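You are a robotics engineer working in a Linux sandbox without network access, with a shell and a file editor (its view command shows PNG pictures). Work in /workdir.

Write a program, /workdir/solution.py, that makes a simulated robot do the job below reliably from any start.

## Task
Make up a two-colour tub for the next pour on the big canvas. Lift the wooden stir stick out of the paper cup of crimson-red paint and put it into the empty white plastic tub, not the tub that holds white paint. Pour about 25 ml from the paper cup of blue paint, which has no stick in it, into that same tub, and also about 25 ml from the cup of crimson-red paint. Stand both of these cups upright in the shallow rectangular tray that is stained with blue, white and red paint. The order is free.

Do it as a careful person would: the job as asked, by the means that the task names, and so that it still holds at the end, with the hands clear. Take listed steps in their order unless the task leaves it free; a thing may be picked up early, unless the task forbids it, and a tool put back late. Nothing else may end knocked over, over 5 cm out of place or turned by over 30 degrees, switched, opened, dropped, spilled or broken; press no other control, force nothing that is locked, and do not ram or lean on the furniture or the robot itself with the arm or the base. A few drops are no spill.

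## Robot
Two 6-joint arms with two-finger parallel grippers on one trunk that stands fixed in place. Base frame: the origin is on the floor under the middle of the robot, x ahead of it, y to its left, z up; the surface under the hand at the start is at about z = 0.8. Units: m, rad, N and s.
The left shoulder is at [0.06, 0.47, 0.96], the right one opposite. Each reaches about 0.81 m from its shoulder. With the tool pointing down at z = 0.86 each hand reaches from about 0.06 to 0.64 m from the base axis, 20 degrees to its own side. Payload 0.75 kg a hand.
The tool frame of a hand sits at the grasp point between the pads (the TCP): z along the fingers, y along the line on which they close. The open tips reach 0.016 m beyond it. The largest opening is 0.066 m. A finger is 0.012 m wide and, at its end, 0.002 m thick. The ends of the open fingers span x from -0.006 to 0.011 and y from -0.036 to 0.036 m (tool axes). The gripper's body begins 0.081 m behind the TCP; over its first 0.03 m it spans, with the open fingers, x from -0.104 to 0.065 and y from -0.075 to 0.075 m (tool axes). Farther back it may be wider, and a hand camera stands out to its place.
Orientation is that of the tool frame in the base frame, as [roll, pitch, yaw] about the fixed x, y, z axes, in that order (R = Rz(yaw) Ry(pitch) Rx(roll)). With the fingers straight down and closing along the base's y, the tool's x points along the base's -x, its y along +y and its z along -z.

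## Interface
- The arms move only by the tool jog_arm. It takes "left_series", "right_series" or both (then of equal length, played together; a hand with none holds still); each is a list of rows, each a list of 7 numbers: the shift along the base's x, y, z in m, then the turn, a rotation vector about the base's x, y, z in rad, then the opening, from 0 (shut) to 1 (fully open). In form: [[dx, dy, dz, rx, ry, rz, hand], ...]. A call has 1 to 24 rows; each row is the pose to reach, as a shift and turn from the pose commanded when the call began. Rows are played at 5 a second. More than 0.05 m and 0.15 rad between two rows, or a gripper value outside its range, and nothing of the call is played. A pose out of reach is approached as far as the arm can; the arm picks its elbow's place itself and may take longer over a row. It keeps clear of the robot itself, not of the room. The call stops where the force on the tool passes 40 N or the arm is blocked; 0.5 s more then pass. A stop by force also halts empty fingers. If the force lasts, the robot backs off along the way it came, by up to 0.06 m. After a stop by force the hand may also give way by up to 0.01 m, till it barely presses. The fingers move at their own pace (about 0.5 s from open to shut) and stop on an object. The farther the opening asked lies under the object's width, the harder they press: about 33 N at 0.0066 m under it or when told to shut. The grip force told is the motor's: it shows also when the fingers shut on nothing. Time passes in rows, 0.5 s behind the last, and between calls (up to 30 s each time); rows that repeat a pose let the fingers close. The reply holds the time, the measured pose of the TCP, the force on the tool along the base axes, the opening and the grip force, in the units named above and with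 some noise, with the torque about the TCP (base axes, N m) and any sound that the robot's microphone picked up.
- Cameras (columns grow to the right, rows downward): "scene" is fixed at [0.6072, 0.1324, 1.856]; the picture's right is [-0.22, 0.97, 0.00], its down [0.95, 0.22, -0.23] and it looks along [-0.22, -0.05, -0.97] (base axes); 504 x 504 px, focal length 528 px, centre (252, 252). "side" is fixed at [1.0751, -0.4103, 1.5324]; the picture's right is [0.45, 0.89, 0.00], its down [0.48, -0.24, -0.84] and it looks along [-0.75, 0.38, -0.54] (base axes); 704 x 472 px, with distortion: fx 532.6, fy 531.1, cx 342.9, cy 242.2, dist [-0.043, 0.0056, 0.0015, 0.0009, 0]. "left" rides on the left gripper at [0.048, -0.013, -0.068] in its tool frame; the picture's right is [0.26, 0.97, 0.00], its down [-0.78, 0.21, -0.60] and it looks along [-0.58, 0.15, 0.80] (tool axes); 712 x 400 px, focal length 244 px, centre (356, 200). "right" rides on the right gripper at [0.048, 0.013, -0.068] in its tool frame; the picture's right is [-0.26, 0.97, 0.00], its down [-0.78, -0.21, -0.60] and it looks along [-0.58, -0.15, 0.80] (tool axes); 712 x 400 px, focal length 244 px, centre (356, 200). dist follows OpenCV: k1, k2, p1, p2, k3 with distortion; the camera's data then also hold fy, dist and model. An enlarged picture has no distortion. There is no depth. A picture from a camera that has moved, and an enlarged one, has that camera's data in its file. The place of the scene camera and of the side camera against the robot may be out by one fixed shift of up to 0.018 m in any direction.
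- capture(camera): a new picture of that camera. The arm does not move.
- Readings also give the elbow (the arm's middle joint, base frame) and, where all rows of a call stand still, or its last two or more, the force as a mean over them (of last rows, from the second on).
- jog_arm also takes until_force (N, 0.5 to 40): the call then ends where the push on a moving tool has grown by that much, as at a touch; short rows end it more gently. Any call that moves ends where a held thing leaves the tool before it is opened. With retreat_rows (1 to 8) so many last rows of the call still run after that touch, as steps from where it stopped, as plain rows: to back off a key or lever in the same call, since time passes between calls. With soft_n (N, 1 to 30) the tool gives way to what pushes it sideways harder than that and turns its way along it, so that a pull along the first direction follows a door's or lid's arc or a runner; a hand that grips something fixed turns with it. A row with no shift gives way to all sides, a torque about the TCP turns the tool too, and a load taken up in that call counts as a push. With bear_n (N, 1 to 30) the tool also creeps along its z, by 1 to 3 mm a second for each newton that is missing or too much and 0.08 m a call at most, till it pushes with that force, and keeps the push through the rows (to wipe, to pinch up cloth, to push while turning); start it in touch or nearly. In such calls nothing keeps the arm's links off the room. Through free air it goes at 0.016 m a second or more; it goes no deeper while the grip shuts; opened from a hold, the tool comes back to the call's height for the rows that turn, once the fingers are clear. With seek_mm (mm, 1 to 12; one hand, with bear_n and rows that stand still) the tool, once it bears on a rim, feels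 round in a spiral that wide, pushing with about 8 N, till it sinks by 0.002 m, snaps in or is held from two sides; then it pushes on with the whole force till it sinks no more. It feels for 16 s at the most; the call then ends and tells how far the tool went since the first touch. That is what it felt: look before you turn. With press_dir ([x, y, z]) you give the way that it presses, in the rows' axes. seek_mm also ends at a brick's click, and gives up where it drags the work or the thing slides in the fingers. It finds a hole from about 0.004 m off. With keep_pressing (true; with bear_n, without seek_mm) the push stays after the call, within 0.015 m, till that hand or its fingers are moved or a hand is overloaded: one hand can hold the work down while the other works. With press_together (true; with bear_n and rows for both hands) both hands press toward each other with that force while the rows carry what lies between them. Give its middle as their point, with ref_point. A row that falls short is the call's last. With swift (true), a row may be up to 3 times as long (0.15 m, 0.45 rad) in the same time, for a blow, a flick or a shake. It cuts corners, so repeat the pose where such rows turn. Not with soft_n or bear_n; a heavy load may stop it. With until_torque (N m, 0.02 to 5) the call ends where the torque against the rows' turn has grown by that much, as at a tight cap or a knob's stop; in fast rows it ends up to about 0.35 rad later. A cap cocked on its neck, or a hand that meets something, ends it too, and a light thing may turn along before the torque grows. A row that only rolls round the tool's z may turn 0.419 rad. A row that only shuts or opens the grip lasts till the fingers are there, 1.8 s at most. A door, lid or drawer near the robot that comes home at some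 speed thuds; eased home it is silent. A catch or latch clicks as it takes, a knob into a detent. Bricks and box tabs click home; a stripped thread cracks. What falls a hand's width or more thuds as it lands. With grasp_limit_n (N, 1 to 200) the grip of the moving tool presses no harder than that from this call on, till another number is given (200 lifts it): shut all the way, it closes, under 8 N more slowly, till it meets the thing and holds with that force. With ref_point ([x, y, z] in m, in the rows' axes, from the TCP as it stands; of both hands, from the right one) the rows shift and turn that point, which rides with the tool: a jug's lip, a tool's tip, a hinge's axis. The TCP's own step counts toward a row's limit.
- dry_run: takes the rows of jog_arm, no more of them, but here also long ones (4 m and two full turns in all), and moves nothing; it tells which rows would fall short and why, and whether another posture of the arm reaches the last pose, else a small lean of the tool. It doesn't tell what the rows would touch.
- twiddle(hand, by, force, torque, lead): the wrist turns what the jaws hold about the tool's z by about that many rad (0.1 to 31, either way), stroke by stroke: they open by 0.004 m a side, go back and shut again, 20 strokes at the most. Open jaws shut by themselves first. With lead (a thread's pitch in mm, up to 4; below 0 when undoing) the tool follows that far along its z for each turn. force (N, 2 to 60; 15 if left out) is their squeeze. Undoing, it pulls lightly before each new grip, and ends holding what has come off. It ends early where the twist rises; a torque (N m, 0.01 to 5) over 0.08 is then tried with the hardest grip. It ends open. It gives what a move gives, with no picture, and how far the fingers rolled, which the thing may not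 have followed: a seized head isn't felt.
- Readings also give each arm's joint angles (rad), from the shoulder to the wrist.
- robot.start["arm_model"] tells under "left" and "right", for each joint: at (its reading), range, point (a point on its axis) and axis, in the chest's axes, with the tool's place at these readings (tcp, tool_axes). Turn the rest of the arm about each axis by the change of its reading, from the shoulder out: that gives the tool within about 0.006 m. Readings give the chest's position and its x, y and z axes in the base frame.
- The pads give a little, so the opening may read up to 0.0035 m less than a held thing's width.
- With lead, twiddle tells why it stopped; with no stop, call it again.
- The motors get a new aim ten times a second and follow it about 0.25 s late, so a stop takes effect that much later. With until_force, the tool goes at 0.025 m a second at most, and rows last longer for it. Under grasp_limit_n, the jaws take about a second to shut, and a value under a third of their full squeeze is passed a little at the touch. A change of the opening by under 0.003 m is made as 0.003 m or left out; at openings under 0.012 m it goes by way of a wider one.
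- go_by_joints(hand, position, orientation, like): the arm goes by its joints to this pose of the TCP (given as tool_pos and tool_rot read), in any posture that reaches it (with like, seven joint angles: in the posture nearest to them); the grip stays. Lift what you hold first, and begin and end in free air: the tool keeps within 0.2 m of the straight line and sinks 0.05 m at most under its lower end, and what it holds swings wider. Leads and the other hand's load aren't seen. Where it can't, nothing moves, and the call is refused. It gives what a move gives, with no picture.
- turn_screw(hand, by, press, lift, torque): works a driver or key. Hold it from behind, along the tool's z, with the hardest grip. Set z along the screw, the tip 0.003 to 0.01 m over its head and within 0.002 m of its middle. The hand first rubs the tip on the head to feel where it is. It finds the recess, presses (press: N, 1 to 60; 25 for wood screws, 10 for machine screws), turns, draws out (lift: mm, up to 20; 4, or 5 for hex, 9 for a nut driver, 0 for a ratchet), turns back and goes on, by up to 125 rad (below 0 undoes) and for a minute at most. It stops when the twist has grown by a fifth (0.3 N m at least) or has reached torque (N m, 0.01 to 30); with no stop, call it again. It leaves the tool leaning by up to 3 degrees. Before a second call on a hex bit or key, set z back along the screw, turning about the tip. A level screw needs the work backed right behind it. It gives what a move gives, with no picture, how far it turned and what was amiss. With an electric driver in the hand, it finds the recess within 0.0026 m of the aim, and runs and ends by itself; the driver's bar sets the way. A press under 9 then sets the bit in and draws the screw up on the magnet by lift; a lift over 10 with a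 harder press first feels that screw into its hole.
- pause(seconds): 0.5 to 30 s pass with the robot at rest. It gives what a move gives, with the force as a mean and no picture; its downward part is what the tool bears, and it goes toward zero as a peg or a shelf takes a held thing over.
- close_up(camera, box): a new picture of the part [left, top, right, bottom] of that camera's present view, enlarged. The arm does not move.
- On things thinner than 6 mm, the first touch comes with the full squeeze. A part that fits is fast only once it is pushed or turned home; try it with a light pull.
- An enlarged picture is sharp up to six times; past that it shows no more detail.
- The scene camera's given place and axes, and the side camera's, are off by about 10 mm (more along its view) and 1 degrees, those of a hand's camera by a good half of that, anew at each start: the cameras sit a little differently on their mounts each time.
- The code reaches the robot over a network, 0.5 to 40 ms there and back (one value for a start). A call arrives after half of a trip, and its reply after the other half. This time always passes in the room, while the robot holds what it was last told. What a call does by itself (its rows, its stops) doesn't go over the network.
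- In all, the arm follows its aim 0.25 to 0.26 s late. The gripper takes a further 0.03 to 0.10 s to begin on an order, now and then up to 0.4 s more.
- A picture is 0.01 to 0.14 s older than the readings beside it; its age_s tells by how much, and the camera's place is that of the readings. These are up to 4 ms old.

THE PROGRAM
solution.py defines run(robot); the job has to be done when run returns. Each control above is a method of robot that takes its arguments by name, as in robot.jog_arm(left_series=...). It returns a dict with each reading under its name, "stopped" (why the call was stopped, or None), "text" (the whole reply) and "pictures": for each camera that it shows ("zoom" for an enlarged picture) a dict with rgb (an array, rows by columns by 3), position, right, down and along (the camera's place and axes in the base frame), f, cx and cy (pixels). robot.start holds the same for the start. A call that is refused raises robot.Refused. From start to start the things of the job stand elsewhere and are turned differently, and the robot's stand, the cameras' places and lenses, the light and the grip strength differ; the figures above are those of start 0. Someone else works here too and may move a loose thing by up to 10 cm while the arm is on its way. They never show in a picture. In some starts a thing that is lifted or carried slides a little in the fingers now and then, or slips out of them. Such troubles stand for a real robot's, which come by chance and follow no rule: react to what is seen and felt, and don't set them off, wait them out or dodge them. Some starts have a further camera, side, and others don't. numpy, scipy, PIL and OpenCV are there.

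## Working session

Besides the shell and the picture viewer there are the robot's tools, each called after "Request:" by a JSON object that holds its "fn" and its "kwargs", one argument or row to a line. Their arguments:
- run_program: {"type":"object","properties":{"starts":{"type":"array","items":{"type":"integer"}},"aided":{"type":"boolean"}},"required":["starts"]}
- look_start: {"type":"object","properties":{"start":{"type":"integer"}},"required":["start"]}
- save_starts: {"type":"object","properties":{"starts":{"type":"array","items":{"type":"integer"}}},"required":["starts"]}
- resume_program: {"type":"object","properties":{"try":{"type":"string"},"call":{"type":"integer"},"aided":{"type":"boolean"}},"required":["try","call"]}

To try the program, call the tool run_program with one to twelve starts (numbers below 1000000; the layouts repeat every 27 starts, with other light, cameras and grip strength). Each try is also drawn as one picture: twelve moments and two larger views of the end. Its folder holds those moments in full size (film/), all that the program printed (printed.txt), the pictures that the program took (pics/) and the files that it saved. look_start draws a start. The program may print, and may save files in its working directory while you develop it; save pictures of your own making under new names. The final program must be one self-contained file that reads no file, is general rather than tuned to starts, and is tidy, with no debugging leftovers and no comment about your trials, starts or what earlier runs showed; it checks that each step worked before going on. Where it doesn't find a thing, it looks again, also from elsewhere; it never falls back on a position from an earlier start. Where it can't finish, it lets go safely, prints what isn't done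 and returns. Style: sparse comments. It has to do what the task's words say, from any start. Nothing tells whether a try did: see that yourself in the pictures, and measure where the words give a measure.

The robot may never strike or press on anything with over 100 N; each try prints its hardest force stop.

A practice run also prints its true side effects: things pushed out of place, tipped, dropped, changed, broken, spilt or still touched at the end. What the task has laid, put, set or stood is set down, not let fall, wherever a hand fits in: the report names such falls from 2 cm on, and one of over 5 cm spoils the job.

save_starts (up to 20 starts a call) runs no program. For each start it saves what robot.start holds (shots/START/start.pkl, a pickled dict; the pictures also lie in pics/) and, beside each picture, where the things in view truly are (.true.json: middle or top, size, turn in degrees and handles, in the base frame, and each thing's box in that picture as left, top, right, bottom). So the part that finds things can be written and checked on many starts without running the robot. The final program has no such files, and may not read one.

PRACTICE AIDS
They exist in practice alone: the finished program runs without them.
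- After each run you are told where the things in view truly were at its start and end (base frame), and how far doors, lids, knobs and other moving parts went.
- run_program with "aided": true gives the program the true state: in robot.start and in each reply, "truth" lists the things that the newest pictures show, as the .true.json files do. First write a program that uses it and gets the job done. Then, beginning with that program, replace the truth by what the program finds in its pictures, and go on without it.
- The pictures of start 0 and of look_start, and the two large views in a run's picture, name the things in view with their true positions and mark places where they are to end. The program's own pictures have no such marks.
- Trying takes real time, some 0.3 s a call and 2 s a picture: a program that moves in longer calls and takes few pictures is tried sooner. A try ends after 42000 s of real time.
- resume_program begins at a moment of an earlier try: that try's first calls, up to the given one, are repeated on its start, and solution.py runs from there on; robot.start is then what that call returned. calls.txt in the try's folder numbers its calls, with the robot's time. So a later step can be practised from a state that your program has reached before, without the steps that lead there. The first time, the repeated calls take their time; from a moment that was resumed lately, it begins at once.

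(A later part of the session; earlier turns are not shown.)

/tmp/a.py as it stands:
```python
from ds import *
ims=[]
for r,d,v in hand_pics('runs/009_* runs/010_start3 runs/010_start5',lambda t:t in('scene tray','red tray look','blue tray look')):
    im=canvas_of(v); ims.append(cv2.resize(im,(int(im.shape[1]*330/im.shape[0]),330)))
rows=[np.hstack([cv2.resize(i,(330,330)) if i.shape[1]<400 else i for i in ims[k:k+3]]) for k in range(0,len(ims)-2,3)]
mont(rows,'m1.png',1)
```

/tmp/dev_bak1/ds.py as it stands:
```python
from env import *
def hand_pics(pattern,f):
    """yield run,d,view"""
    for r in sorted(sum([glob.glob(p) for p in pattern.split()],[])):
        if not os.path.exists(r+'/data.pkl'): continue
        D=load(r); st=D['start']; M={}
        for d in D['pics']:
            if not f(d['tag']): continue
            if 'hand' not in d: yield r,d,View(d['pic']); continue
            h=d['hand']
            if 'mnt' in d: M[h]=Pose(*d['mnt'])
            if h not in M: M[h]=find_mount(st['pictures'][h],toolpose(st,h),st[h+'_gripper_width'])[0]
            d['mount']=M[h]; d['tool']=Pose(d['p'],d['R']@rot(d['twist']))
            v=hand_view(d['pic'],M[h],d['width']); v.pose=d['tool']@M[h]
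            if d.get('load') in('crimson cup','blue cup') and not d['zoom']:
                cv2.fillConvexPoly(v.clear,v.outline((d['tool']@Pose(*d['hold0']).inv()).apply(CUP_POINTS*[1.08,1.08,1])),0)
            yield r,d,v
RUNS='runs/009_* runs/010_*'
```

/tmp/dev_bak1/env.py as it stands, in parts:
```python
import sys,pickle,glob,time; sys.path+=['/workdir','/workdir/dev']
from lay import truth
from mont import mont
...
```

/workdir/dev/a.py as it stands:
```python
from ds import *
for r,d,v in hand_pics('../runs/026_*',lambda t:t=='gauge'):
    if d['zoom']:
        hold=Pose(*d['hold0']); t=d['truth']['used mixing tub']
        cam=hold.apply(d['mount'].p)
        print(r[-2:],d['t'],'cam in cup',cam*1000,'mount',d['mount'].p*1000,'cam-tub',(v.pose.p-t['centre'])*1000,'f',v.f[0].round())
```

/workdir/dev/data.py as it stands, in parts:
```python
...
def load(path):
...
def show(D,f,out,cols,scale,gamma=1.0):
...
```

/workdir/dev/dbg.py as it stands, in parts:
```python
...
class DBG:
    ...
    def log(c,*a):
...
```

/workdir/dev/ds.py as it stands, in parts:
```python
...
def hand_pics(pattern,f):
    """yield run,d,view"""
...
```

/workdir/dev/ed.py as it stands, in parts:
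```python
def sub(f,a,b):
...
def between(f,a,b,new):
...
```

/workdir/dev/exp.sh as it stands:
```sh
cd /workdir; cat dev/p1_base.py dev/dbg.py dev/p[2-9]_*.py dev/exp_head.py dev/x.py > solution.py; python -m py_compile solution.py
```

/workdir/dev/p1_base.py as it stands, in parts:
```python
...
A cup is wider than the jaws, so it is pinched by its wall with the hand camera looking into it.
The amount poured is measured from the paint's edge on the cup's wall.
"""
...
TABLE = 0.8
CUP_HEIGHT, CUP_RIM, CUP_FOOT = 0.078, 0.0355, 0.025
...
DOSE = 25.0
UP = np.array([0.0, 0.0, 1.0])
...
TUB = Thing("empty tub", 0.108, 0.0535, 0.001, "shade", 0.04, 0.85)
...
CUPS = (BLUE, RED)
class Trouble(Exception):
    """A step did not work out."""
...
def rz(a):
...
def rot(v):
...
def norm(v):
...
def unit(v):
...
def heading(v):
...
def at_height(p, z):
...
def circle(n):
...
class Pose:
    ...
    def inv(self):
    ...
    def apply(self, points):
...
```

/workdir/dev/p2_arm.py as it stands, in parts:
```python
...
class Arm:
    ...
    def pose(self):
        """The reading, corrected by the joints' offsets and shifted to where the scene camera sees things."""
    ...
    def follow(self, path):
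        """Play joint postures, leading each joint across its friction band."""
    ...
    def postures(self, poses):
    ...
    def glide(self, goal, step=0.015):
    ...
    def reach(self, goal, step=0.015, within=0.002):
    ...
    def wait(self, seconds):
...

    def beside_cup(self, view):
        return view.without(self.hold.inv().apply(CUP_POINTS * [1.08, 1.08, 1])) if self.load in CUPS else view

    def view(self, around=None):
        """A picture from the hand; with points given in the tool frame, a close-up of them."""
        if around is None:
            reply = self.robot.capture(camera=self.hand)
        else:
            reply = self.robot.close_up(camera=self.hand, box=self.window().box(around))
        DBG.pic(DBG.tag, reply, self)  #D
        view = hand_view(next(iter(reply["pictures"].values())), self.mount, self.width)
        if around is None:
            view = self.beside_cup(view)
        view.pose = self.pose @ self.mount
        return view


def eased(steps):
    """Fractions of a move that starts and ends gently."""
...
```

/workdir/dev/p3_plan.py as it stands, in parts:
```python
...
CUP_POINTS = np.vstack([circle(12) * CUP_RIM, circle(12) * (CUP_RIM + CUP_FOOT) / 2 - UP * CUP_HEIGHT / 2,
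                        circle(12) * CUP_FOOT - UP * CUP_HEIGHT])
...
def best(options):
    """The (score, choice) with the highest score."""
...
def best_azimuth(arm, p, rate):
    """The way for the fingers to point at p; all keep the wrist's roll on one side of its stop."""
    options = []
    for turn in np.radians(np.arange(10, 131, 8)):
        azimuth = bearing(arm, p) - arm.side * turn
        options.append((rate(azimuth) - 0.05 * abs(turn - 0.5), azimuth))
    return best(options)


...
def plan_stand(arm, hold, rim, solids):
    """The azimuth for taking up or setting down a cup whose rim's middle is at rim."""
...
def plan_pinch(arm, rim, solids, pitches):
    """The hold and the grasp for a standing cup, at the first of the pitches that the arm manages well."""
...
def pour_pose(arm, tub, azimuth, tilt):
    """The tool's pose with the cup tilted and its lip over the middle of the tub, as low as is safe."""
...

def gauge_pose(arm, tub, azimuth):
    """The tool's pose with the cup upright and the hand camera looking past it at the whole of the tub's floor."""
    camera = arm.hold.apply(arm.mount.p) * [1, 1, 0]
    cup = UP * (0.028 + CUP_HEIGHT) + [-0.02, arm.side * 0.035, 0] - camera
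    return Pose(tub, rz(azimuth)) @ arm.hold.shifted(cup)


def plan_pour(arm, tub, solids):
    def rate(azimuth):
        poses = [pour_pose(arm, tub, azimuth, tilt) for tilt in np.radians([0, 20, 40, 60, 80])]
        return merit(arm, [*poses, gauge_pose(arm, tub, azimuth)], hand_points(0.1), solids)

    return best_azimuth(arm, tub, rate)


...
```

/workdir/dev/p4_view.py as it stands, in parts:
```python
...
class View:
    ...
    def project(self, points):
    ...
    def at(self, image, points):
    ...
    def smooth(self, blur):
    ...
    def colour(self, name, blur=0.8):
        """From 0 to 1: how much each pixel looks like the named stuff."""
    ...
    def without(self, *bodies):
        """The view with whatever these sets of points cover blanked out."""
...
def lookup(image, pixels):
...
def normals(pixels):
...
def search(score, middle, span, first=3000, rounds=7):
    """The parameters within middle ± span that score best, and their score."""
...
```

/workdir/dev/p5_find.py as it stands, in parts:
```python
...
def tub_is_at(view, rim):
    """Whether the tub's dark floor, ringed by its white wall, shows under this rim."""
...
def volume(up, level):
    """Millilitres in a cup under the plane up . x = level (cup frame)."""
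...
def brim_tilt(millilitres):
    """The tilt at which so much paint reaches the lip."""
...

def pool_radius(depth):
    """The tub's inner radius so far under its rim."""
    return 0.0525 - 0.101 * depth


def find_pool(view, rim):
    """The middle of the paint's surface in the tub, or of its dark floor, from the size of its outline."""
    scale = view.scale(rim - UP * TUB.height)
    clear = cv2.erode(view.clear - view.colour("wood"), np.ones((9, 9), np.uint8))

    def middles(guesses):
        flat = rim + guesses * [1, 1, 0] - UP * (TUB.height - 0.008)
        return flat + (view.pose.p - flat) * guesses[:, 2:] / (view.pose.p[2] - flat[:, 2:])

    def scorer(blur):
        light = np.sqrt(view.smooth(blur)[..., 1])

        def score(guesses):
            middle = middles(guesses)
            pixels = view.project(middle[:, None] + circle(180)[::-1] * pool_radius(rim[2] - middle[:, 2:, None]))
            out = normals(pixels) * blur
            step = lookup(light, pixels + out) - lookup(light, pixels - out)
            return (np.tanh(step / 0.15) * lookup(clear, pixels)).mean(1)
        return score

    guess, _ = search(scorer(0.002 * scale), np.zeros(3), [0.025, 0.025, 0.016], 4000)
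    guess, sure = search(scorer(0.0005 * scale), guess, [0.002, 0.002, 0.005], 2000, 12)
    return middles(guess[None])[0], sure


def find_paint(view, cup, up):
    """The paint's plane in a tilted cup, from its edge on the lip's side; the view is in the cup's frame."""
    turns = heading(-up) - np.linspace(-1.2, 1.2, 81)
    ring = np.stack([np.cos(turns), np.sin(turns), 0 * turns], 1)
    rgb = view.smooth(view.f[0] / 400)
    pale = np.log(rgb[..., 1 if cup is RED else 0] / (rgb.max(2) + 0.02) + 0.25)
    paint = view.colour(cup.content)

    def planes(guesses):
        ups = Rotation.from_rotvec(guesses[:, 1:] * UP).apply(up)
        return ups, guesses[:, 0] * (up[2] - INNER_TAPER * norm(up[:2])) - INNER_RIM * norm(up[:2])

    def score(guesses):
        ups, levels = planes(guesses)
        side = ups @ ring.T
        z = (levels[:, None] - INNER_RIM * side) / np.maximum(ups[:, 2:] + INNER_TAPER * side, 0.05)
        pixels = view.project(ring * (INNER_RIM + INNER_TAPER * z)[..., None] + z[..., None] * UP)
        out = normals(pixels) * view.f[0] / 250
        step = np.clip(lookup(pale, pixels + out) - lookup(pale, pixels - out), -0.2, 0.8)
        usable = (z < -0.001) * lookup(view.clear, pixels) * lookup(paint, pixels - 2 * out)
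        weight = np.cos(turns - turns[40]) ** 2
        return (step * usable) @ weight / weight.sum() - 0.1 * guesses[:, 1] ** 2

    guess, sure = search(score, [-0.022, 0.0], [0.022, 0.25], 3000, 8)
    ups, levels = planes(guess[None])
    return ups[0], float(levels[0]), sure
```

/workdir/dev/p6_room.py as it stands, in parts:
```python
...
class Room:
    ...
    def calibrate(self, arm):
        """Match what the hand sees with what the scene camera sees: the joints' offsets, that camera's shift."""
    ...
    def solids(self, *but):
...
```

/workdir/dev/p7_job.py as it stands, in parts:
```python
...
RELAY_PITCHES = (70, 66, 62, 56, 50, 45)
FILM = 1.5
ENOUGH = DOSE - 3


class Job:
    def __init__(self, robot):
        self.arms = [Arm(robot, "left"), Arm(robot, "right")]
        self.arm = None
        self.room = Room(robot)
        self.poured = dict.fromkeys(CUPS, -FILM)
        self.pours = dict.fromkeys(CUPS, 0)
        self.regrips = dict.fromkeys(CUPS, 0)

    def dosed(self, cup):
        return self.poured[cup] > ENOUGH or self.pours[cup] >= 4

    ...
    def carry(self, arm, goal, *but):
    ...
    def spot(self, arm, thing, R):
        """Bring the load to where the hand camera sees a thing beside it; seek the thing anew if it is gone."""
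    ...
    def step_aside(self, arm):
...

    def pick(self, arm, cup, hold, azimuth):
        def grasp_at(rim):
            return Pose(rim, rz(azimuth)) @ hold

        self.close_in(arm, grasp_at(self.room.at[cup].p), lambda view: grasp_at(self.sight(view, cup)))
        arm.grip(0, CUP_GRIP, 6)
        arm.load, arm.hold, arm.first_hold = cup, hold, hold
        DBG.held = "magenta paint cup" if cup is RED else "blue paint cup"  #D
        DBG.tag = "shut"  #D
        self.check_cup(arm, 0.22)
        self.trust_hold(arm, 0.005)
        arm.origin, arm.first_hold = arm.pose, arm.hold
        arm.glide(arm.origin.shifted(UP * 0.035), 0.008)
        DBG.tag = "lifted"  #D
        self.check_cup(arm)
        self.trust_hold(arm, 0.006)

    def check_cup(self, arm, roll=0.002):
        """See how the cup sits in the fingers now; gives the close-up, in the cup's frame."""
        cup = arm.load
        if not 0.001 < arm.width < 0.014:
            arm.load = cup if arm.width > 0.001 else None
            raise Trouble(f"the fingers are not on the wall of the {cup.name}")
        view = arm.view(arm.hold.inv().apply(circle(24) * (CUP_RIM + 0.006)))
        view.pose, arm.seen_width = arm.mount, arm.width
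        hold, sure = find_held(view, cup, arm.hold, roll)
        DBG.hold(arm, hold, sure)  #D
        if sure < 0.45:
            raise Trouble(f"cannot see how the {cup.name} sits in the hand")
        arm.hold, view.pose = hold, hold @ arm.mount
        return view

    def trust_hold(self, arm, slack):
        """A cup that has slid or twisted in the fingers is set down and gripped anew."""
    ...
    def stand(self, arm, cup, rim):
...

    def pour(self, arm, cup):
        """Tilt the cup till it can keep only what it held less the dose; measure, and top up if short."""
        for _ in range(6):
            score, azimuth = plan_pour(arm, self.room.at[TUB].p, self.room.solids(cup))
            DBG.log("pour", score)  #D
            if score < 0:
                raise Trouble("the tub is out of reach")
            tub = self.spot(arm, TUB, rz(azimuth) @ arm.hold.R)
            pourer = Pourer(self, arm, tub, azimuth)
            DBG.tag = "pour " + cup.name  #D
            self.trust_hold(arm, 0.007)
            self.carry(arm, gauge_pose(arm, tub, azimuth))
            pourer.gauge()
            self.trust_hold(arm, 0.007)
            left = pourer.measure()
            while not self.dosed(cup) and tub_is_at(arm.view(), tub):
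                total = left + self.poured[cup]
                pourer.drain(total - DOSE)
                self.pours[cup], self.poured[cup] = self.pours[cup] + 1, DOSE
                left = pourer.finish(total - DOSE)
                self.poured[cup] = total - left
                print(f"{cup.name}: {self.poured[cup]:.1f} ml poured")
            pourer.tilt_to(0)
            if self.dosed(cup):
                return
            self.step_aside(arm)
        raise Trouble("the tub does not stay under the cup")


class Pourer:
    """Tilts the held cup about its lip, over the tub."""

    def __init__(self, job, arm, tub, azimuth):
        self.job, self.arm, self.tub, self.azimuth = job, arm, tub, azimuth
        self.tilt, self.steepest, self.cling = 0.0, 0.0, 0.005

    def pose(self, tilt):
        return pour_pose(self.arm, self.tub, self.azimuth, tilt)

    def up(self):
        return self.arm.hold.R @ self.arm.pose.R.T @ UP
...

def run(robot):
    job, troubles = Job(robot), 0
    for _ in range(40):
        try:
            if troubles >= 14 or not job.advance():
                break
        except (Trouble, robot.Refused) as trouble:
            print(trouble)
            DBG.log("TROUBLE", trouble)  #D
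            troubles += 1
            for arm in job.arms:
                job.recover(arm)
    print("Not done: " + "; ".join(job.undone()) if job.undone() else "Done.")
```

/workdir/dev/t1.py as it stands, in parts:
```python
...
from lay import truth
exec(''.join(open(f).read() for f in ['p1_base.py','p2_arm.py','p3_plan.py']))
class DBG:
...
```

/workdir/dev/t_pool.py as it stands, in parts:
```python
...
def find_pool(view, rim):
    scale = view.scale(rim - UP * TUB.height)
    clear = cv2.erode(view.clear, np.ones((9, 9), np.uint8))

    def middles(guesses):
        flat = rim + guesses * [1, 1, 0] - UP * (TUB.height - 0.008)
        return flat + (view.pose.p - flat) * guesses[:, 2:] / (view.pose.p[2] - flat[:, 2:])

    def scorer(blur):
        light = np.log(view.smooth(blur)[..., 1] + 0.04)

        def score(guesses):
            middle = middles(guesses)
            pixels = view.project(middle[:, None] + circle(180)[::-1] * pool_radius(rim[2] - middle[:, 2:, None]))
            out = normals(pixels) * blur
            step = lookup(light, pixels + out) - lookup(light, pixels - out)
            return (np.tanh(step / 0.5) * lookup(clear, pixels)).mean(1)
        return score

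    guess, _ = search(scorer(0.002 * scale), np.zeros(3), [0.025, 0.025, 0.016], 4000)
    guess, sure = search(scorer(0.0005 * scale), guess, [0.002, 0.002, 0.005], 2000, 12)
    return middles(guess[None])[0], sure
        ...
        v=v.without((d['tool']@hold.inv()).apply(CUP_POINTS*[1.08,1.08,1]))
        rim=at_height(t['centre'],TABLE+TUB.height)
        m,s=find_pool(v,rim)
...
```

View /workdir/dev/m1.png

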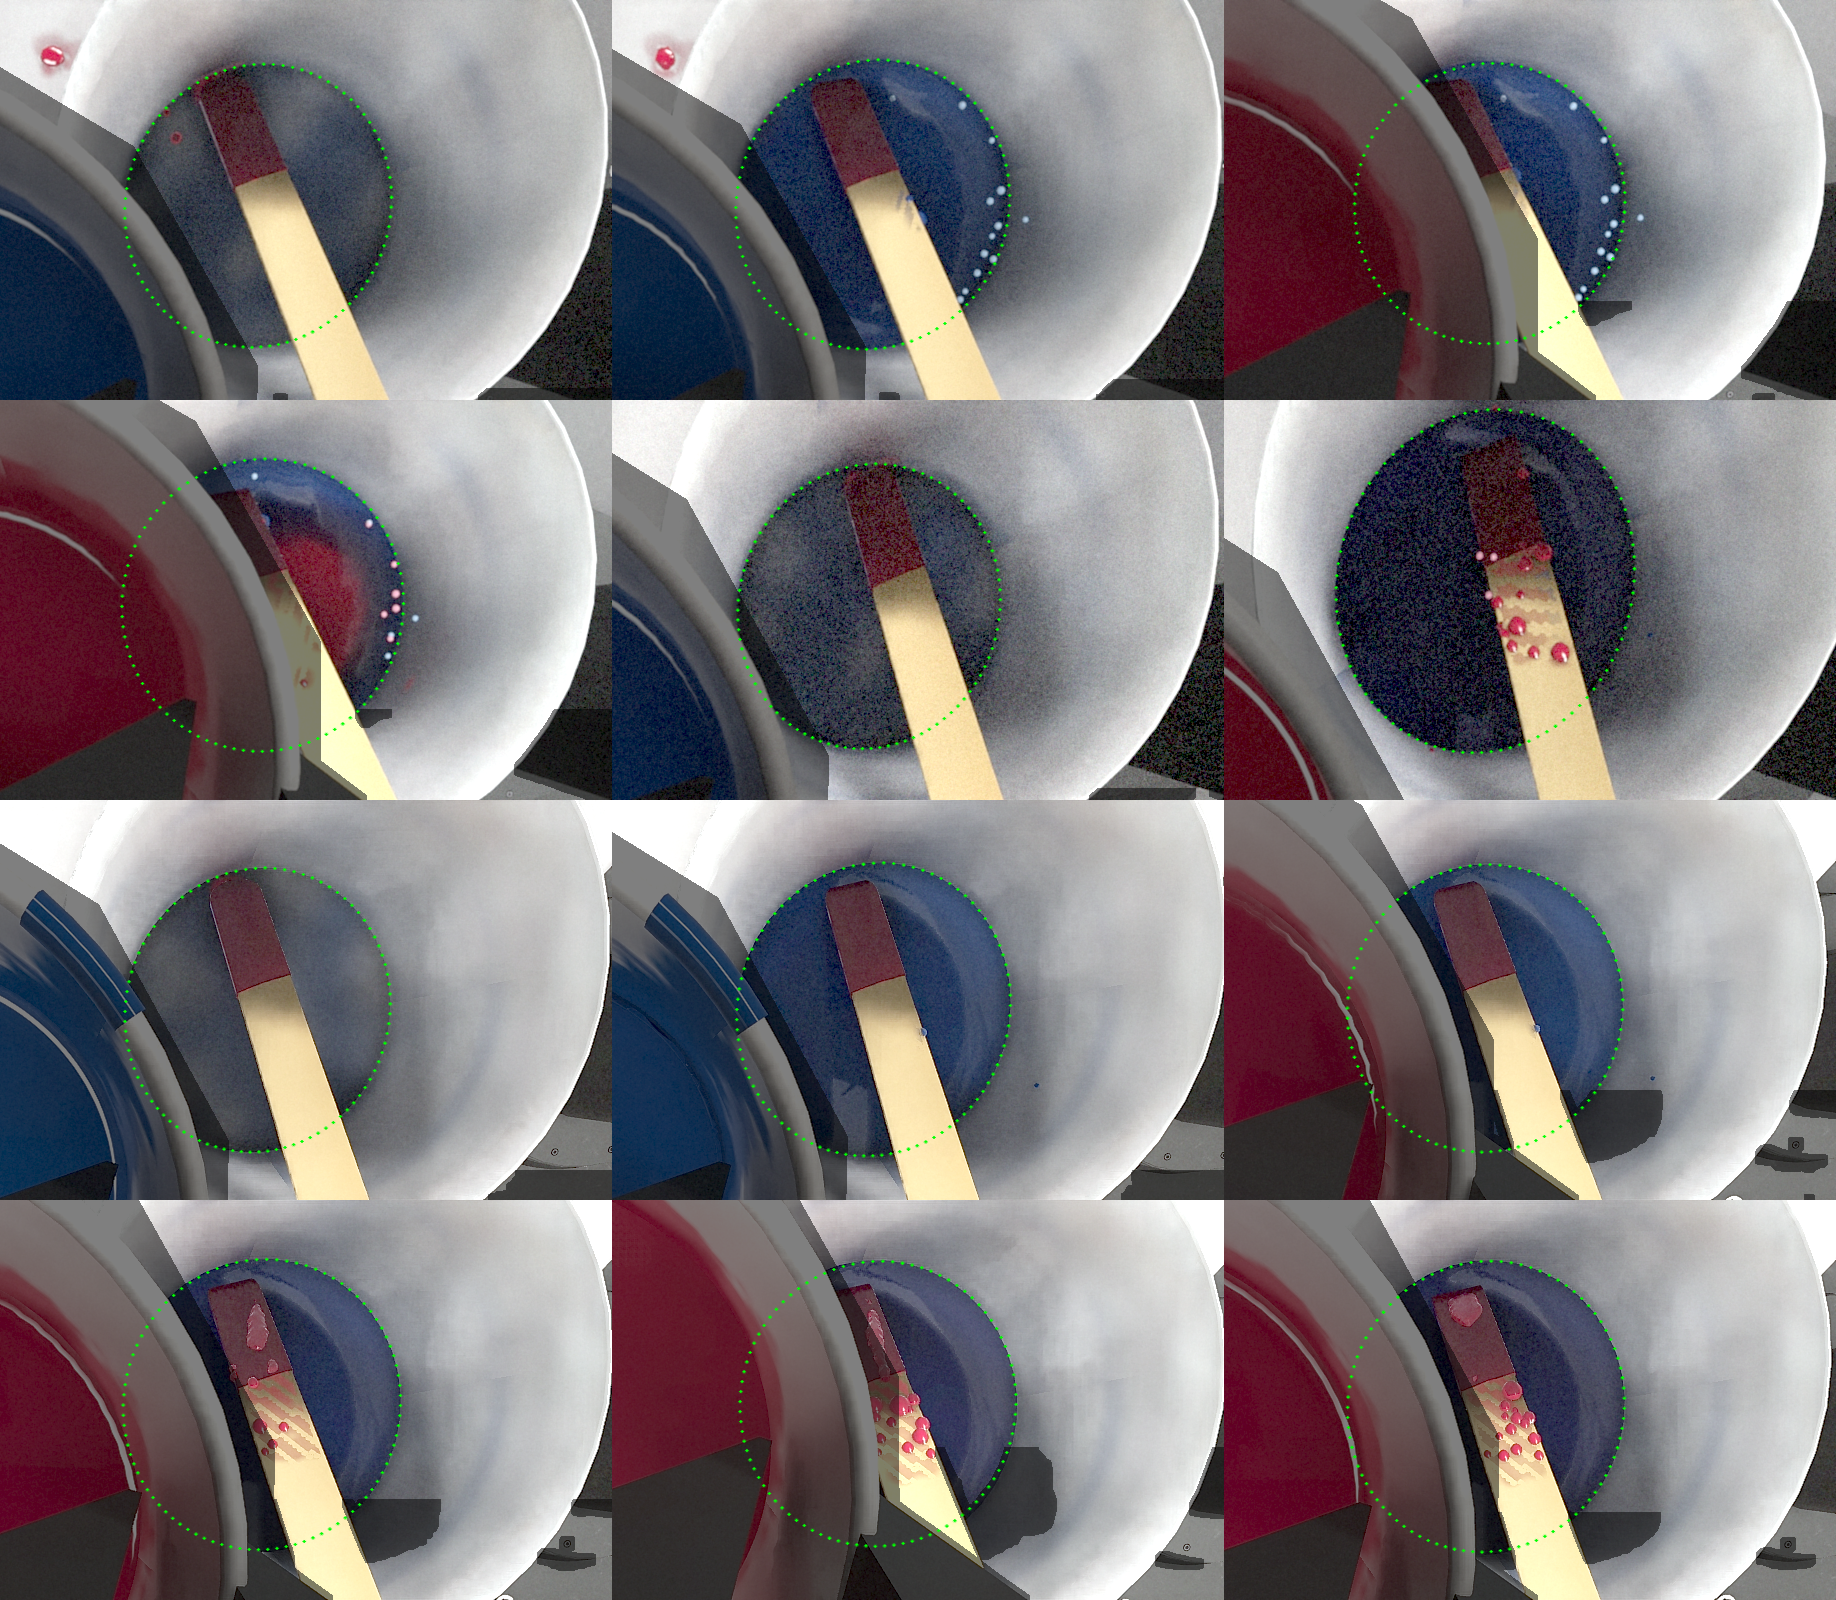

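```bash
cd /workdir/dev; sed -e 's/guess, _ = search(scorer(0.002 \* scale), np.zeros(3), \[0.025, 0.025, 0.016\], 4000)/guess, _ = search(scorer(0.002 * scale), np.zeros(3), [0.0001, 0.0001, 0.016], 400)/' -e 's/\[0.002, 0.002, 0.005\], 2000, 12/[0.0001, 0.0001, 0.005], 500, 6/' -e "s/rim=at_height(t\['centre'\],TABLE+TUB.height)/rim=at_height(t['centre'],TABLE+TUB.height)+np.array({'17':[-4.6,-12.25,0],'18':[21.2,1.9,0],'20':[2.4,7.0,0]}[r[-2:]])\/1000/" t_pool.py > a.py; python a.py '../runs/026_*' | cut -c1-40 | paste - - ; python t_level.py '../runs/026_*' 2>&1 | tail -30; python - <<'E'
from env import *
for v in (20,30,40,50,60,70,80,90): print(v, np.degrees(brim_tilt(v)).round(1), round(2/np.degrees(brim_tilt(v-1)-brim_tilt(v+1)),2))
E
grep -n "drain\|lip\|paint" ../runs/026_start20/log.txt | cut -c1-150 | tail -22
```

```text
17 219.4 [  -0.17    0.01 -101.73] 0.32 	17 275.4 [  0.24   0.25 -97.4 ] 0.34 sho
17 293.2 [  0.48   0.58 -95.76] 0.3 show	17 374.1 [  0.69   0.72 -94.  ] 0.16 sho
17 430.5 [  0.6    0.81 -92.77] 0.23 sho	17 448.1 [  0.47   0.42 -94.17] 0.24 sho
18 227.2 [  -0.09   -0.1  -100.88] 0.45 	18 285.2 [  0.33   0.34 -96.64] 0.5 show
18 302.5 [  0.37   0.35 -96.41] 0.49 sho	18 422.4 [  0.26   0.26 -95.78] 0.7 show
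18 477.5 [  0.6    0.62 -92.37] 0.54 sho	18 494.6 [  0.52   0.57 -92.84] 0.63 sho
18 577.9 [  0.73   0.72 -91.34] 0.62 sho	18 596.0 [  0.72   0.73 -91.56] 0.65 sho
20 288.7 [  -0.12   -0.13 -101.51] 0.36 	20 345.6 [  0.15   0.36 -95.47] 0.41 sho
20 364.0 [  0.2    0.34 -96.18] 0.43 sho	20 445.9 [  0.48   0.64 -94.61] 0.28 sho
20 502.1 [  0.68   0.54 -94.09] 0.31 sho	20 519.1 [  0.33   0.4  -95.07] 0.33 sho
20 584.8 [  0.63   0.99 -91.95] 0.25 sho	20 601.9 [  0.75   0.8  -91.55] 0.25 sho
20 653.2 [  0.63   0.61 -93.38] 0.36 sho	20 671.1 [  0.85   0.79 -91.77] 0.31 sho

../runs/026_start17 blue cup: 24.6 ml poured|crimson cup: 22.6 ml poured|Done.|
  t100 z-102.9 0.0ml  t136 z-103.0 -0.6ml  t186 z-102.9 0.0ml  t338 z-99.3 21.4ml  t494 z-95.9 41.9ml
../runs/026_start18 blue cup: 25.9 ml poured|crimson cup: 14.6 ml poured|crimson cup: 33.6 ml poured|Done.|
  t104 z-109.2 0.0ml  t137 z-108.8 2.2ml  t187 z-108.9 1.6ml  t346 z-104.6 25.0ml  t387 z-104.8 23.9ml  t636 z-99.9 51.1ml
../runs/026_start20 there is no room to set the blue cup down|there is no room to set the blue cup down|blue cup: 26.7 ml poured|crimson cup: 11.9 ml poured|crimson cup: 
  t88 z-103.2 0.0ml  t123 z-103.2 0.0ml  t160 z-103.1 0.6ml  t202 z-103.2 0.0ml  t247 z-103.0 1.2ml  t410 z-99.1 24.2ml  t717 z-96.8 38.0ml
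20 69.8 2.35
30 65.9 2.71
40 62.4 3.01
50 59.2 3.26
60 56.2 3.46
70 53.4 3.56
80 50.6 3.41
90 47.5 3.16
138: 297.1 paint [ 21.772  21.803 -76.9    57.075] 57.16 0.248
140: 303.9 paint [ 49.627  49.316 -95.213  58.846] 51.228 0.417
142: 308.5 drain [ 68.191  67.954 -89.856] ([0.292, 0.296, 0.968], 67)
143: 323.0 lip 0.0
147: 376.7 paint [ 59.883  59.592 -97.2    68.598] 22.995 0.273
176: 454.4 paint [ 21.772  21.657 -90.949  45.375] 96.582 0.585
178: 460.3 paint [ 37.927  37.616 -95.108  47.068] 91.402 0.583
180: 465.4 drain [ 55.13   55.675 -90.166] ([0.291, 0.293, 0.971], 52)
181: 480.0 lip 0.404
185: 529.8 paint [ 46.822  46.467 -93.5    51.132] 78.039 0.42
187: 534.2 drain [ 57.422  58.09  -89.944] ([0.293, 0.29, 0.97], 54)
188: 548.7 lip 0.553
189: 563.5 lip 0.221
193: 612.5 paint [ 46.822  46.449 -87.776  53.602] 69.297 0.376
195: 616.1 drain [ 58.663  58.623 -89.901] ([0.292, 0.291, 0.969], 54)
196: 630.6 lip 0.336
200: 681.6 paint [ 46.822  46.347 -96.382  55.655] 62.059 0.291
```

```bash
cd /workdir/dev; cat > a.py <<'E'
from ds import *
def find_pool(view, rim, mode):
    scale = view.scale(rim - UP * TUB.height)
    clear = view.clear
    def middles(guesses):
        flat = rim + guesses * [1, 1, 0] - UP * (TUB.height - 0.008)
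        return flat + (view.pose.p - flat) * guesses[:, 2:] / (view.pose.p[2] - flat[:, 2:])
    def scorer(blur):
        g=view.smooth(blur)[..., 1 if mode!=3 else 0]
        if mode==3: g=view.smooth(blur).min(2)
        def score(guesses):
            middle = middles(guesses)
            pixels = view.project(middle[:, None] + circle(180)[::-1] * pool_radius(rim[2] - middle[:, 2:, None]))
            out = normals(pixels) * blur
            a,b=lookup(g, pixels + out), lookup(g, pixels - out)
            s=[np.tanh((np.sqrt(a)-np.sqrt(b))/0.15),np.tanh(np.log((a+.04)/(b+.04))/0.5),np.tanh((a-b)/0.15),np.tanh((a-b)/0.15)][mode]
            return (s * lookup(clear, pixels)).mean(1)
        return score
    guess, _ = search(scorer(0.002 * scale), np.zeros(3), [0.025, 0.025, 0.016], 4000)
    guess, sure = search(scorer(0.0005 * scale), guess, [0.002, 0.002, 0.005], 2000, 12)
    return middles(guess[None])[0], sure
for r,d,v in hand_pics('../runs/026_*',lambda t:t=='gauge'):
    if d['zoom'] and (d['t']<370 or r[-2:]=='18'):
        hold=Pose(*d['hold0']); t=d['truth']['used mixing tub']
        v=v.without((d['tool']@hold.inv()).apply(np.vstack([circle(48)*(CUP_RIM+0.0015),CUP_POINTS])))
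        rim=at_height(t['centre'],TABLE+TUB.height)
        o=[find_pool(v,rim,m) for m in range(4)]
        print(r[-2:],d['t'],np.array([(m-rim)[2]*1000 for m,s in o]),np.array([s for m,s in o]))
E
python a.py
```

```text
17 219.4 [-101.69 -101.85 -101.14 -101.  ] [0.34 0.41 0.26 0.25]
17 275.4 [-97.8  -98.41 -96.64 -96.67] [0.32 0.39 0.24 0.26]
17 293.2 [-97.92 -98.01 -92.96 -95.83] [0.33 0.38 0.23 0.24]
18 227.2 [-100.59 -100.72  -99.93  -99.44] [0.43 0.5  0.32 0.31]
18 285.2 [-96.48 -96.71 -95.72 -95.66] [0.47 0.55 0.35 0.36]
18 302.5 [-96.58 -96.81 -95.65 -95.56] [0.45 0.54 0.33 0.34]
18 422.4 [-96.07 -96.18 -94.81 -95.09] [0.64 0.74 0.48 0.49]
18 477.5 [-93.4  -93.51 -92.72 -92.72] [0.68 0.77 0.51 0.51]
18 494.6 [-93.49 -93.58 -92.86 -92.81] [0.7  0.79 0.53 0.53]
18 577.9 [-91.75 -91.86 -91.19 -91.13] [0.71 0.79 0.55 0.55]
18 596.0 [-91.9  -92.   -91.27 -91.32] [0.72 0.8  0.56 0.56]
20 288.7 [-101.   -101.1   -99.2   -99.23] [0.36 0.41 0.28 0.28]
20 345.6 [-96.16 -96.31 -95.65 -95.64] [0.39 0.45 0.31 0.34]
20 364.0 [-96.09 -96.28 -95.67 -95.61] [0.4  0.46 0.32 0.34]
```

```bash
cd /workdir/dev; cp -r /workdir/dev/p[1-9]_*.py /tmp/ 2>/dev/null; mkdir -p /tmp/dev_bak2; cp p[1-9]_*.py /tmp/dev_bak2/; cat ed.py; cat > a.py <<'E'
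from ed import *
sub('p1_base.py',"The amount poured is measured from the paint's edge on the cup's wall.","The paint's edge on the cup's wall tells how far to tilt; its rise in the tub tells how much was poured.")
between('p3_plan.py','def gauge_pose','def plan_pour','''def gauge_pose(arm, tub, azimuth):
    """The tool's pose with the cup leaning just so far that the hand camera sees the tub's whole floor past it."""
    camera, toward = arm.hold.apply(arm.mount.p), unit([1, -arm.side, 0])
    for lean in np.arange(0, 0.23, 0.01):
        if norm((camera + toward * camera[2] * math.tan(lean + 0.16))[:2]) > CUP_RIM + 0.002 + 0.19 * camera[2]:
            break
    R = rot(lean * np.cross(UP, toward))
    cup = at_height(-0.043 * toward - R @ camera, 0.028 - (CUP_POINTS @ R.T)[:, 2].min())
    return Pose(tub, rz(azimuth)) @ Pose(cup, R) @ arm.hold


''')
between('p5_find.py','def pool_radius','def find_paint','''def pool_radius(depth):
    """The tub's inner radius so far under its rim."""
    return 0.0525 - 0.101 * depth


def pool_volume(depth):
    """Millilitres in the tub up to so far under its rim."""
    return math.pi / 0.303 * (pool_radius(depth) ** 3 - pool_radius(TUB.height) ** 3) * 1e6


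def find_pool(view, rim):
    """How far under the tub's rim the paint stands, from the size of its outline, and how sure that is."""
    scale = view.scale(rim - UP * TUB.height)

    def middles(guesses):
        flat = rim + guesses * [1, 1, 0] - UP * (TUB.height - 0.008)
        return flat + (view.pose.p - flat) * guesses[:, 2:] / (view.pose.p[2] - flat[:, 2:])

    def scorer(blur):
        light = np.sqrt(view.smooth(blur)[..., 1])

        def score(guesses):
            middle = middles(guesses)
            pixels = view.project(middle[:, None] + circle(180)[::-1] * pool_radius(rim[2] - middle[:, 2:, None]))
            out = normals(pixels) * blur
            step = lookup(light, pixels + out) - lookup(light, pixels - out)
            return (np.tanh(step / 0.15) * lookup(view.clear, pixels)).mean(1)
        return score

    guess, _ = search(scorer(0.002 * scale), np.zeros(3), [0.02, 0.02, 0.02], 5000)
    guess, sure = search(scorer(0.0005 * scale), guess, [0.002, 0.002, 0.005], 2000, 12)
    DBG.log("pool", (middles(guess[None])[0] - rim) * 1000, sure)  #D
    return rim[2] - middles(guess[None])[0, 2], sure


''')
sub('p2_arm.py','''    def beside_cup(self, view):
        return view.without(self.hold.inv().apply(CUP_POINTS * [1.08, 1.08, 1])) if self.load in CUPS else view

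    def view(self, around=None):
        """A picture from the hand; with points given in the tool frame, a close-up of them."""
''','''    def beside_cup(self, view):
        return view.without(self.hold.inv().apply(CUP_POINTS * [1.08, 1.08, 1])) if self.load in CUPS else view

    def view(self, around=None, with_cup=False):
        """A picture from the hand; with points given in the tool frame, a close-up of them."""
''')
sub('p2_arm.py','''        if around is None:
            view = self.beside_cup(view)
        view.pose = self.pose @ self.mount
        return view
''','''        if not with_cup:
            view = self.beside_cup(view)
        view.pose = self.pose @ self.mount
        return view

    def cup_view(self):
        """A close-up of the held cup, in the tool frame."""
        view = self.view(self.hold.inv().apply(circle(24) * (CUP_RIM + 0.006)), with_cup=True)
        view.pose = self.mount
        return view
''')
sub('p7_job.py','''        view = arm.view(arm.hold.inv().apply(circle(24) * (CUP_RIM + 0.006)))
        view.pose, arm.seen_width = arm.mount, arm.width
''','''        view, arm.seen_width = arm.cup_view(), arm.width
''')
sub('p7_job.py','''FILM = 1.5
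ENOUGH = DOSE - 3
''','''ENOUGH = DOSE - 3.5
''')
sub('p7_job.py','''        self.poured = dict.fromkeys(CUPS, -FILM)
''','''        self.in_tub_before = {}
        self.poured = dict.fromkeys(CUPS, 0.0)
''')
sub('p7_job.py','self.pours[cup] >= 4','self.pours[cup] >= 5')
between('p7_job.py','    def pour(self, arm, cup):','def run(robot)','''    def pour(self, arm, cup):
        for _ in range(6):
            score, azimuth = plan_pour(arm, self.room.at[TUB].p, self.room.solids(cup))
            DBG.log("pour", score)  #D
            if score < 0:
                raise Trouble("the tub is out of reach")
            tub = self.spot(arm, TUB, rz(azimuth) @ arm.hold.R)
            DBG.tag = "pour " + cup.name  #D
            self.carry(arm, pour_pose(arm, tub, azimuth, 0))
            pourer = Pourer(self, arm, tub, azimuth)
            done = self.dose(cup, pourer)
            pourer.tilt_to(0)
            if done:
                return print(f"{cup.name}: {self.poured[cup]:.1f} ml poured")
            self.step_aside(arm)
        raise Trouble("the tub does not stay under the cup")

    def dose(self, cup, pourer):
        """Pour and top up till the paint in the tub has risen by the dose; False if the tub is gone."""
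        while True:
            in_tub = pourer.gauge()
            if in_tub is None:
                return False
            self.poured[cup] = in_tub - self.in_tub_before.setdefault(cup, in_tub)
            DBG.log("poured", cup.name, self.poured[cup])  #D
            if self.dosed(cup):
                return True
            self.trust_hold(pourer.arm, 0.007)
            if not pourer.drain(self.poured[cup]):
                return False
            self.pours[cup] += 1


class Pourer:
    """Tilts the held cup about its lip, over the tub."""

    def __init__(self, job, arm, tub, azimuth):
        self.job, self.arm, self.tub, self.azimuth = job, arm, tub, azimuth
        self.tilt = 0.0
        self.total = self.steepest = None

    def pose(self, tilt):
        return pour_pose(self.arm, self.tub, self.azimuth, tilt)

    def up(self):
        return self.arm.hold.R @ self.arm.pose.R.T @ UP

    def tilt_to(self, tilt, step=0.05):
        tilts = self.tilt + (tilt - self.tilt) * eased(abs(tilt - self.tilt) / step)
        self.arm.follow(self.arm.postures([self.pose(between) for between in tilts]))
        self.tilt = tilt

    def gauge(self):
        """Millilitres in the tub, or None if its floor does not show."""
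        arm = self.arm
        self.job.check_cup(arm)
        arm.reach(gauge_pose(arm, self.tub, self.azimuth), 0.01)
        DBG.tag, tag = "gauge", DBG.tag  #D
        view = arm.view(arm.pose.inv().apply(self.tub + circle(24) * 0.055 - UP * TUB.height))
        DBG.tag = tag  #D
        depth, sure = find_pool(view, self.tub)
        arm.glide(self.pose(0), 0.01)
        return pool_volume(depth) if sure > 0.25 else None

    def measure(self):
        """Millilitres in the cup, from the paint's edge as it climbs the wall to just short of the lip."""
        tilt = 0.38
        for _ in range(3):
            self.tilt_to(tilt)
            self.arm.wait(2)
            view = self.job.check_cup(self.arm)
            up, level, sure = find_paint(view, self.arm.load, self.up())
            millilitres = volume(up, level)
            DBG.log("paint", np.degrees([tilt, math.acos(up[2]), heading(up), brim_tilt(millilitres)]), millilitres, sure)  #D
            if sure < 0.05:
                raise Trouble(f"cannot see the paint in the {self.arm.load.name}")
            if tilt > brim_tilt(millilitres) - 0.26:
                break
            tilt = brim_tilt(millilitres) - 0.13
        return millilitres

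    def drain(self, poured):
        """Tilt till the cup can keep only what it held less the dose, then right it; False if the tub is gone.

        Thick paint clings past the brim, by as much as the last pour fell short.
        """
        if self.total is None:
            self.total, cling = self.measure() + poured, 0.005
            if not tub_is_at(self.arm.view(), self.tub):
                return False
        else:
            cling = min(self.steepest - brim_tilt(self.total - poured), 0.18)
            self.tilt_to(self.steepest - 0.15)
        self.steepest = min(brim_tilt(self.total - DOSE) + cling, 1.36)
        self.tilt_to(self.steepest, 0.035)
        for _ in range(3):
            short = self.steepest - math.acos(self.up()[2])
            if short > 0.005:
                self.tilt_to(self.tilt + short)
        DBG.drain(self, self.steepest)  #D
        for _ in range(3):
            self.arm.wait(14)
            if not self.running():
                break
        self.tilt_to(self.steepest - 0.35, 0.08)
        self.arm.wait(3)
        self.tilt_to(0)
        self.arm.wait(6)
        return True

    def running(self):
        """Whether paint still covers the lip."""
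        ring = circle(72)
        ring = ring[ring @ unit(self.up() * [1, 1, 0]) < -0.96]
        lip = ring * (CUP_RIM + np.linspace(-0.003, 0.001, 12))[:, None, None]
        view = self.arm.cup_view()
        cover = view.at(view.colour(self.arm.load.content), self.arm.hold.inv().apply(lip)).min(0).mean()
        DBG.log("lip", float(cover))  #D
        return cover > 0.5


''')
between('p7_job.py','        options = []\n        for arm in self.arms:\n            for pitch in RELAY','    def pick(self','''
        def first_free(arm, hold):
            for worth, place in places:
                room_there = plan_stand(arm, hold, place, solids)[0]
                if room_there > 0.3:
                    return min(worth, room_there), place
            return -1.0, rim

        options = []
        for arm in self.arms:
            for pitch in RELAY_PITCHES:
                ease, (hold, azimuth) = plan_pinch(arm, rim, solids, [pitch])
                if ease > 0.1:
                    score = min(ease, first_free(arm, hold)[0], 0.4) + 0.01 * (pitch - RELAY_PITCHES[-1])
                    options.append((score, (arm, hold, azimuth)))
        score, choice = best(options)
        if score < 0:
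            raise Trouble(f"the {cup.name} is out of reach")
        arm, hold, azimuth = choice
        DBG.log("relay", arm.hand, score, np.degrees(math.asin(-hold.R[2, 2])))  #D
        if not arm.offsets.any():
            return room.calibrate(arm)
        self.pick(arm, cup, hold, azimuth)
        self.stand(arm, cup, first_free(arm, arm.hold)[1])

''')
E
python a.py; cat fake.py; cat fk.sh
```

```text
def sub(f,a,b):
    p='/workdir/dev/'+f; s=open(p).read(); assert s.count(a)==1,(f,s.count(a),a); open(p,'w').write(s.replace(a,b))
def between(f,a,b,new):
    p='/workdir/dev/'+f; s=open(p).read(); i=s.index(a); j=s.index(b,i) if b else len(s); open(p,'w').write(s[:i]+new+s[j:])
# kinematic dry run of the job with perfect perception
from env import *
import env
class Fake:
    class Refused(Exception): pass
    def __init__(s,k):
        s.start=start(k); s.T=truth(k); s.kin={h:Kinematics(s.start,h) for h in('left','right')}
        s.q={h:np.array(s.start[h+'_joint angles'])[JOINTS] for h in s.kin}; s.w={h:.066 for h in s.kin}; s.t=0
        c=lambda n,z:Pose(at_height(s.T[n]['centre'],z),rz(np.radians(s.T[n]['yaw'])) if 'tray' in n else np.eye(3))
        s.at={RED:c('magenta paint cup',.878),BLUE:c('blue paint cup',.878),TUB:c('used mixing tub',.908),TRAY:c('drip tray',.822)}
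        s.stick=RED; s.yaw=np.radians(148); s.gap=s.other=(1,'')
    def reply(s):
        r=dict(stopped=None,text='',t=s.t)
        for h,q in s.q.items():
            P=s.kin[h].forward(q); r[h+'_joint angles']=np.insert(q,2,0); r[h+'_gripper_width']=s.w[h]
            r[h+'_tool_pos']=P.p; r[h+'_tool_rot']=Rotation.from_matrix(P.R).as_euler('xyz')
        return r
    def pause(s,seconds): s.t+=seconds; return s.reply()
    def capture(s,camera): return dict(pictures={camera:s.start['pictures'][camera]})
    def close_up(s,camera,box): return s.capture(camera)
def fake_run(k,change=None):
    R=Fake(k); G=env.__dict__; log=[]
    if change: change(R)
    job=Job(R)
    def send(arm,aims,**o):
        for q in aims:
            P=arm.kin.forward(q); R.t+=.2
            pts=laden_points(arm.load,arm.hold) if arm.load else hand_points(arm.opening)
            for n,t in R.T.items():
                if 'size' not in t or 'foot_top_z' not in t or n in('magenta stir stick','used mixing tub','blue paint cup','drip tray','magenta paint cup'): continue
                sol=Solid(np.array(t['centre']),t['foot_top_z'][1],0,(t['size'][0]/2,t['size'][1]/2),np.radians(t['yaw']))
                R.other=min(R.other,(round(float(sol.distance(P.apply(pts)).min()),3),n+'/'+DBG.tag))
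            for th,sol in [('canvas',job.room.canvas)]+[(t.name,Solid(R.at[t].p,R.at[t].p[2],t.radius)) for t in (RED,BLUE,TUB)]:
                if sol is None or (arm.load and th==arm.load.name): continue
                if th!='canvas' and norm(sol.centre-P.p)<(.045 if 'cup' in th else 0) : continue
                if (arm.load is STICK or DBG.tag=='stick over') and th in(RED.name,TUB.name): continue
                R.gap=min(R.gap,(round(float(sol.distance(P.apply(pts)).min()),3),th+'/'+DBG.tag))
        R.t+=.5; R.q[arm.hand]=arm.aim=aims[-1]; R.w[arm.hand]=max(.006,arm.opening*.066); arm.read(R.reply())
        if arm.load in CUPS: R.at[arm.load]=Pose((arm.pose@arm.hold.inv()).p,np.eye(3))
    Arm.send=send; Arm.band=lambda s,q:np.zeros(6)+1e-6
    for a in job.arms: a.play=a.play*0; a.mount=toolpose(R.start,a.hand).inv()@camera_pose(R.start['pictures'][a.hand])
    def seek(room,view,thing,near,span):
        if np.all(np.abs(R.at[thing].p-near)[:2]<span): room.at[thing]=R.at[thing]; return R.at[thing]
    Room.seek=seek; Room.calibrate=lambda s,a:setattr(a,'offsets',np.zeros(6)+1e-9)
    def hv(s,around=None):
        v=s.window(); v.pose=s.pose@s.mount; return v
    Arm.view=hv
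    G['find_canvas']=lambda v,b:Solid(np.array([0.85,R.T['magenta paint cup']['centre'][1]-0.377,0]),.908,0,(.2285,.305))
    def leaning(v,ves,rim):
        if DBG.tag=='stick left': R.stick=TUB
        if ves is not R.stick: return None
        A=stick_axes(R.yaw,ves.lean); return Pose(at_height(rim,.805)-rz(R.yaw)[:,0]*ves.floor-A[:,2]*.15,A)
    G['find_leaning']=leaning; G['stick_in_hand']=lambda *a:True; G['tub_is_at']=lambda *a:True
    G['find_held']=lambda v,c,h,r:(h,1)
    vol={RED:[60,60,35],BLUE:[60,60,35]}
    def paint(v,c,up):
        V=vol[c].pop(0) if len(vol[c])>1 else vol[c][0]
        return up,brentq(lambda l:volume(up,l)-V,-.1,.05),1
    G['find_paint']=paint; Pourer.running=lambda s:False; G['find_pool']=lambda v,r:(r,1)
    if not hasattr(Room,'_v'): Room._v=Room.view
    cache={}
    def view(room,camera='scene',around=None):
        if 'v' not in cache:
            v=cache['v']=View(R.start['pictures']['scene']); c=at_height(R.T['magenta paint cup']['centre'],.878)
            p=v.onto(v.project(find_rim(v,RED,c,.07)[0]),.878); v.pose=v.pose.shifted(c-p)
        return cache['v']
    Room.view=view
    DBG.log=lambda *a:log.append(' '.join('%.2f'%x if isinstance(x,float) else str(x) for x in a).replace('\n','')) if a[0] in('look','pour','serve','relay','stand','TROUBLE','stick grasp') else None
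    G['Job']=lambda r:job; G['print']=lambda *a:log.append(str(a[0])) if 'poured' not in str(a[0]) else None
    t0=time.time()
    try: env.run(R)
    finally: G['Job']=type(job)
    print(k,'t%.0f cpu%.0f'%(R.t,time.time()-t0),R.gap[0],R.other,'|'.join(log).replace('crimson cup','R').replace('blue cup','B')[:420])
if __name__=='__main__':
    for k in eval(sys.argv[1]): fake_run(k)
python dev/fake.py "$1" | sed 's/stick grasp/sg/; s/ 0.88\]/]/g; s/serve //g; s/\[1. 0. 0.\]//; s/stand \[[^]]*\]/st/g; s/look empty tub/lu/g; s/look tray/lt/g' | cut -c1-${2:-290}
```

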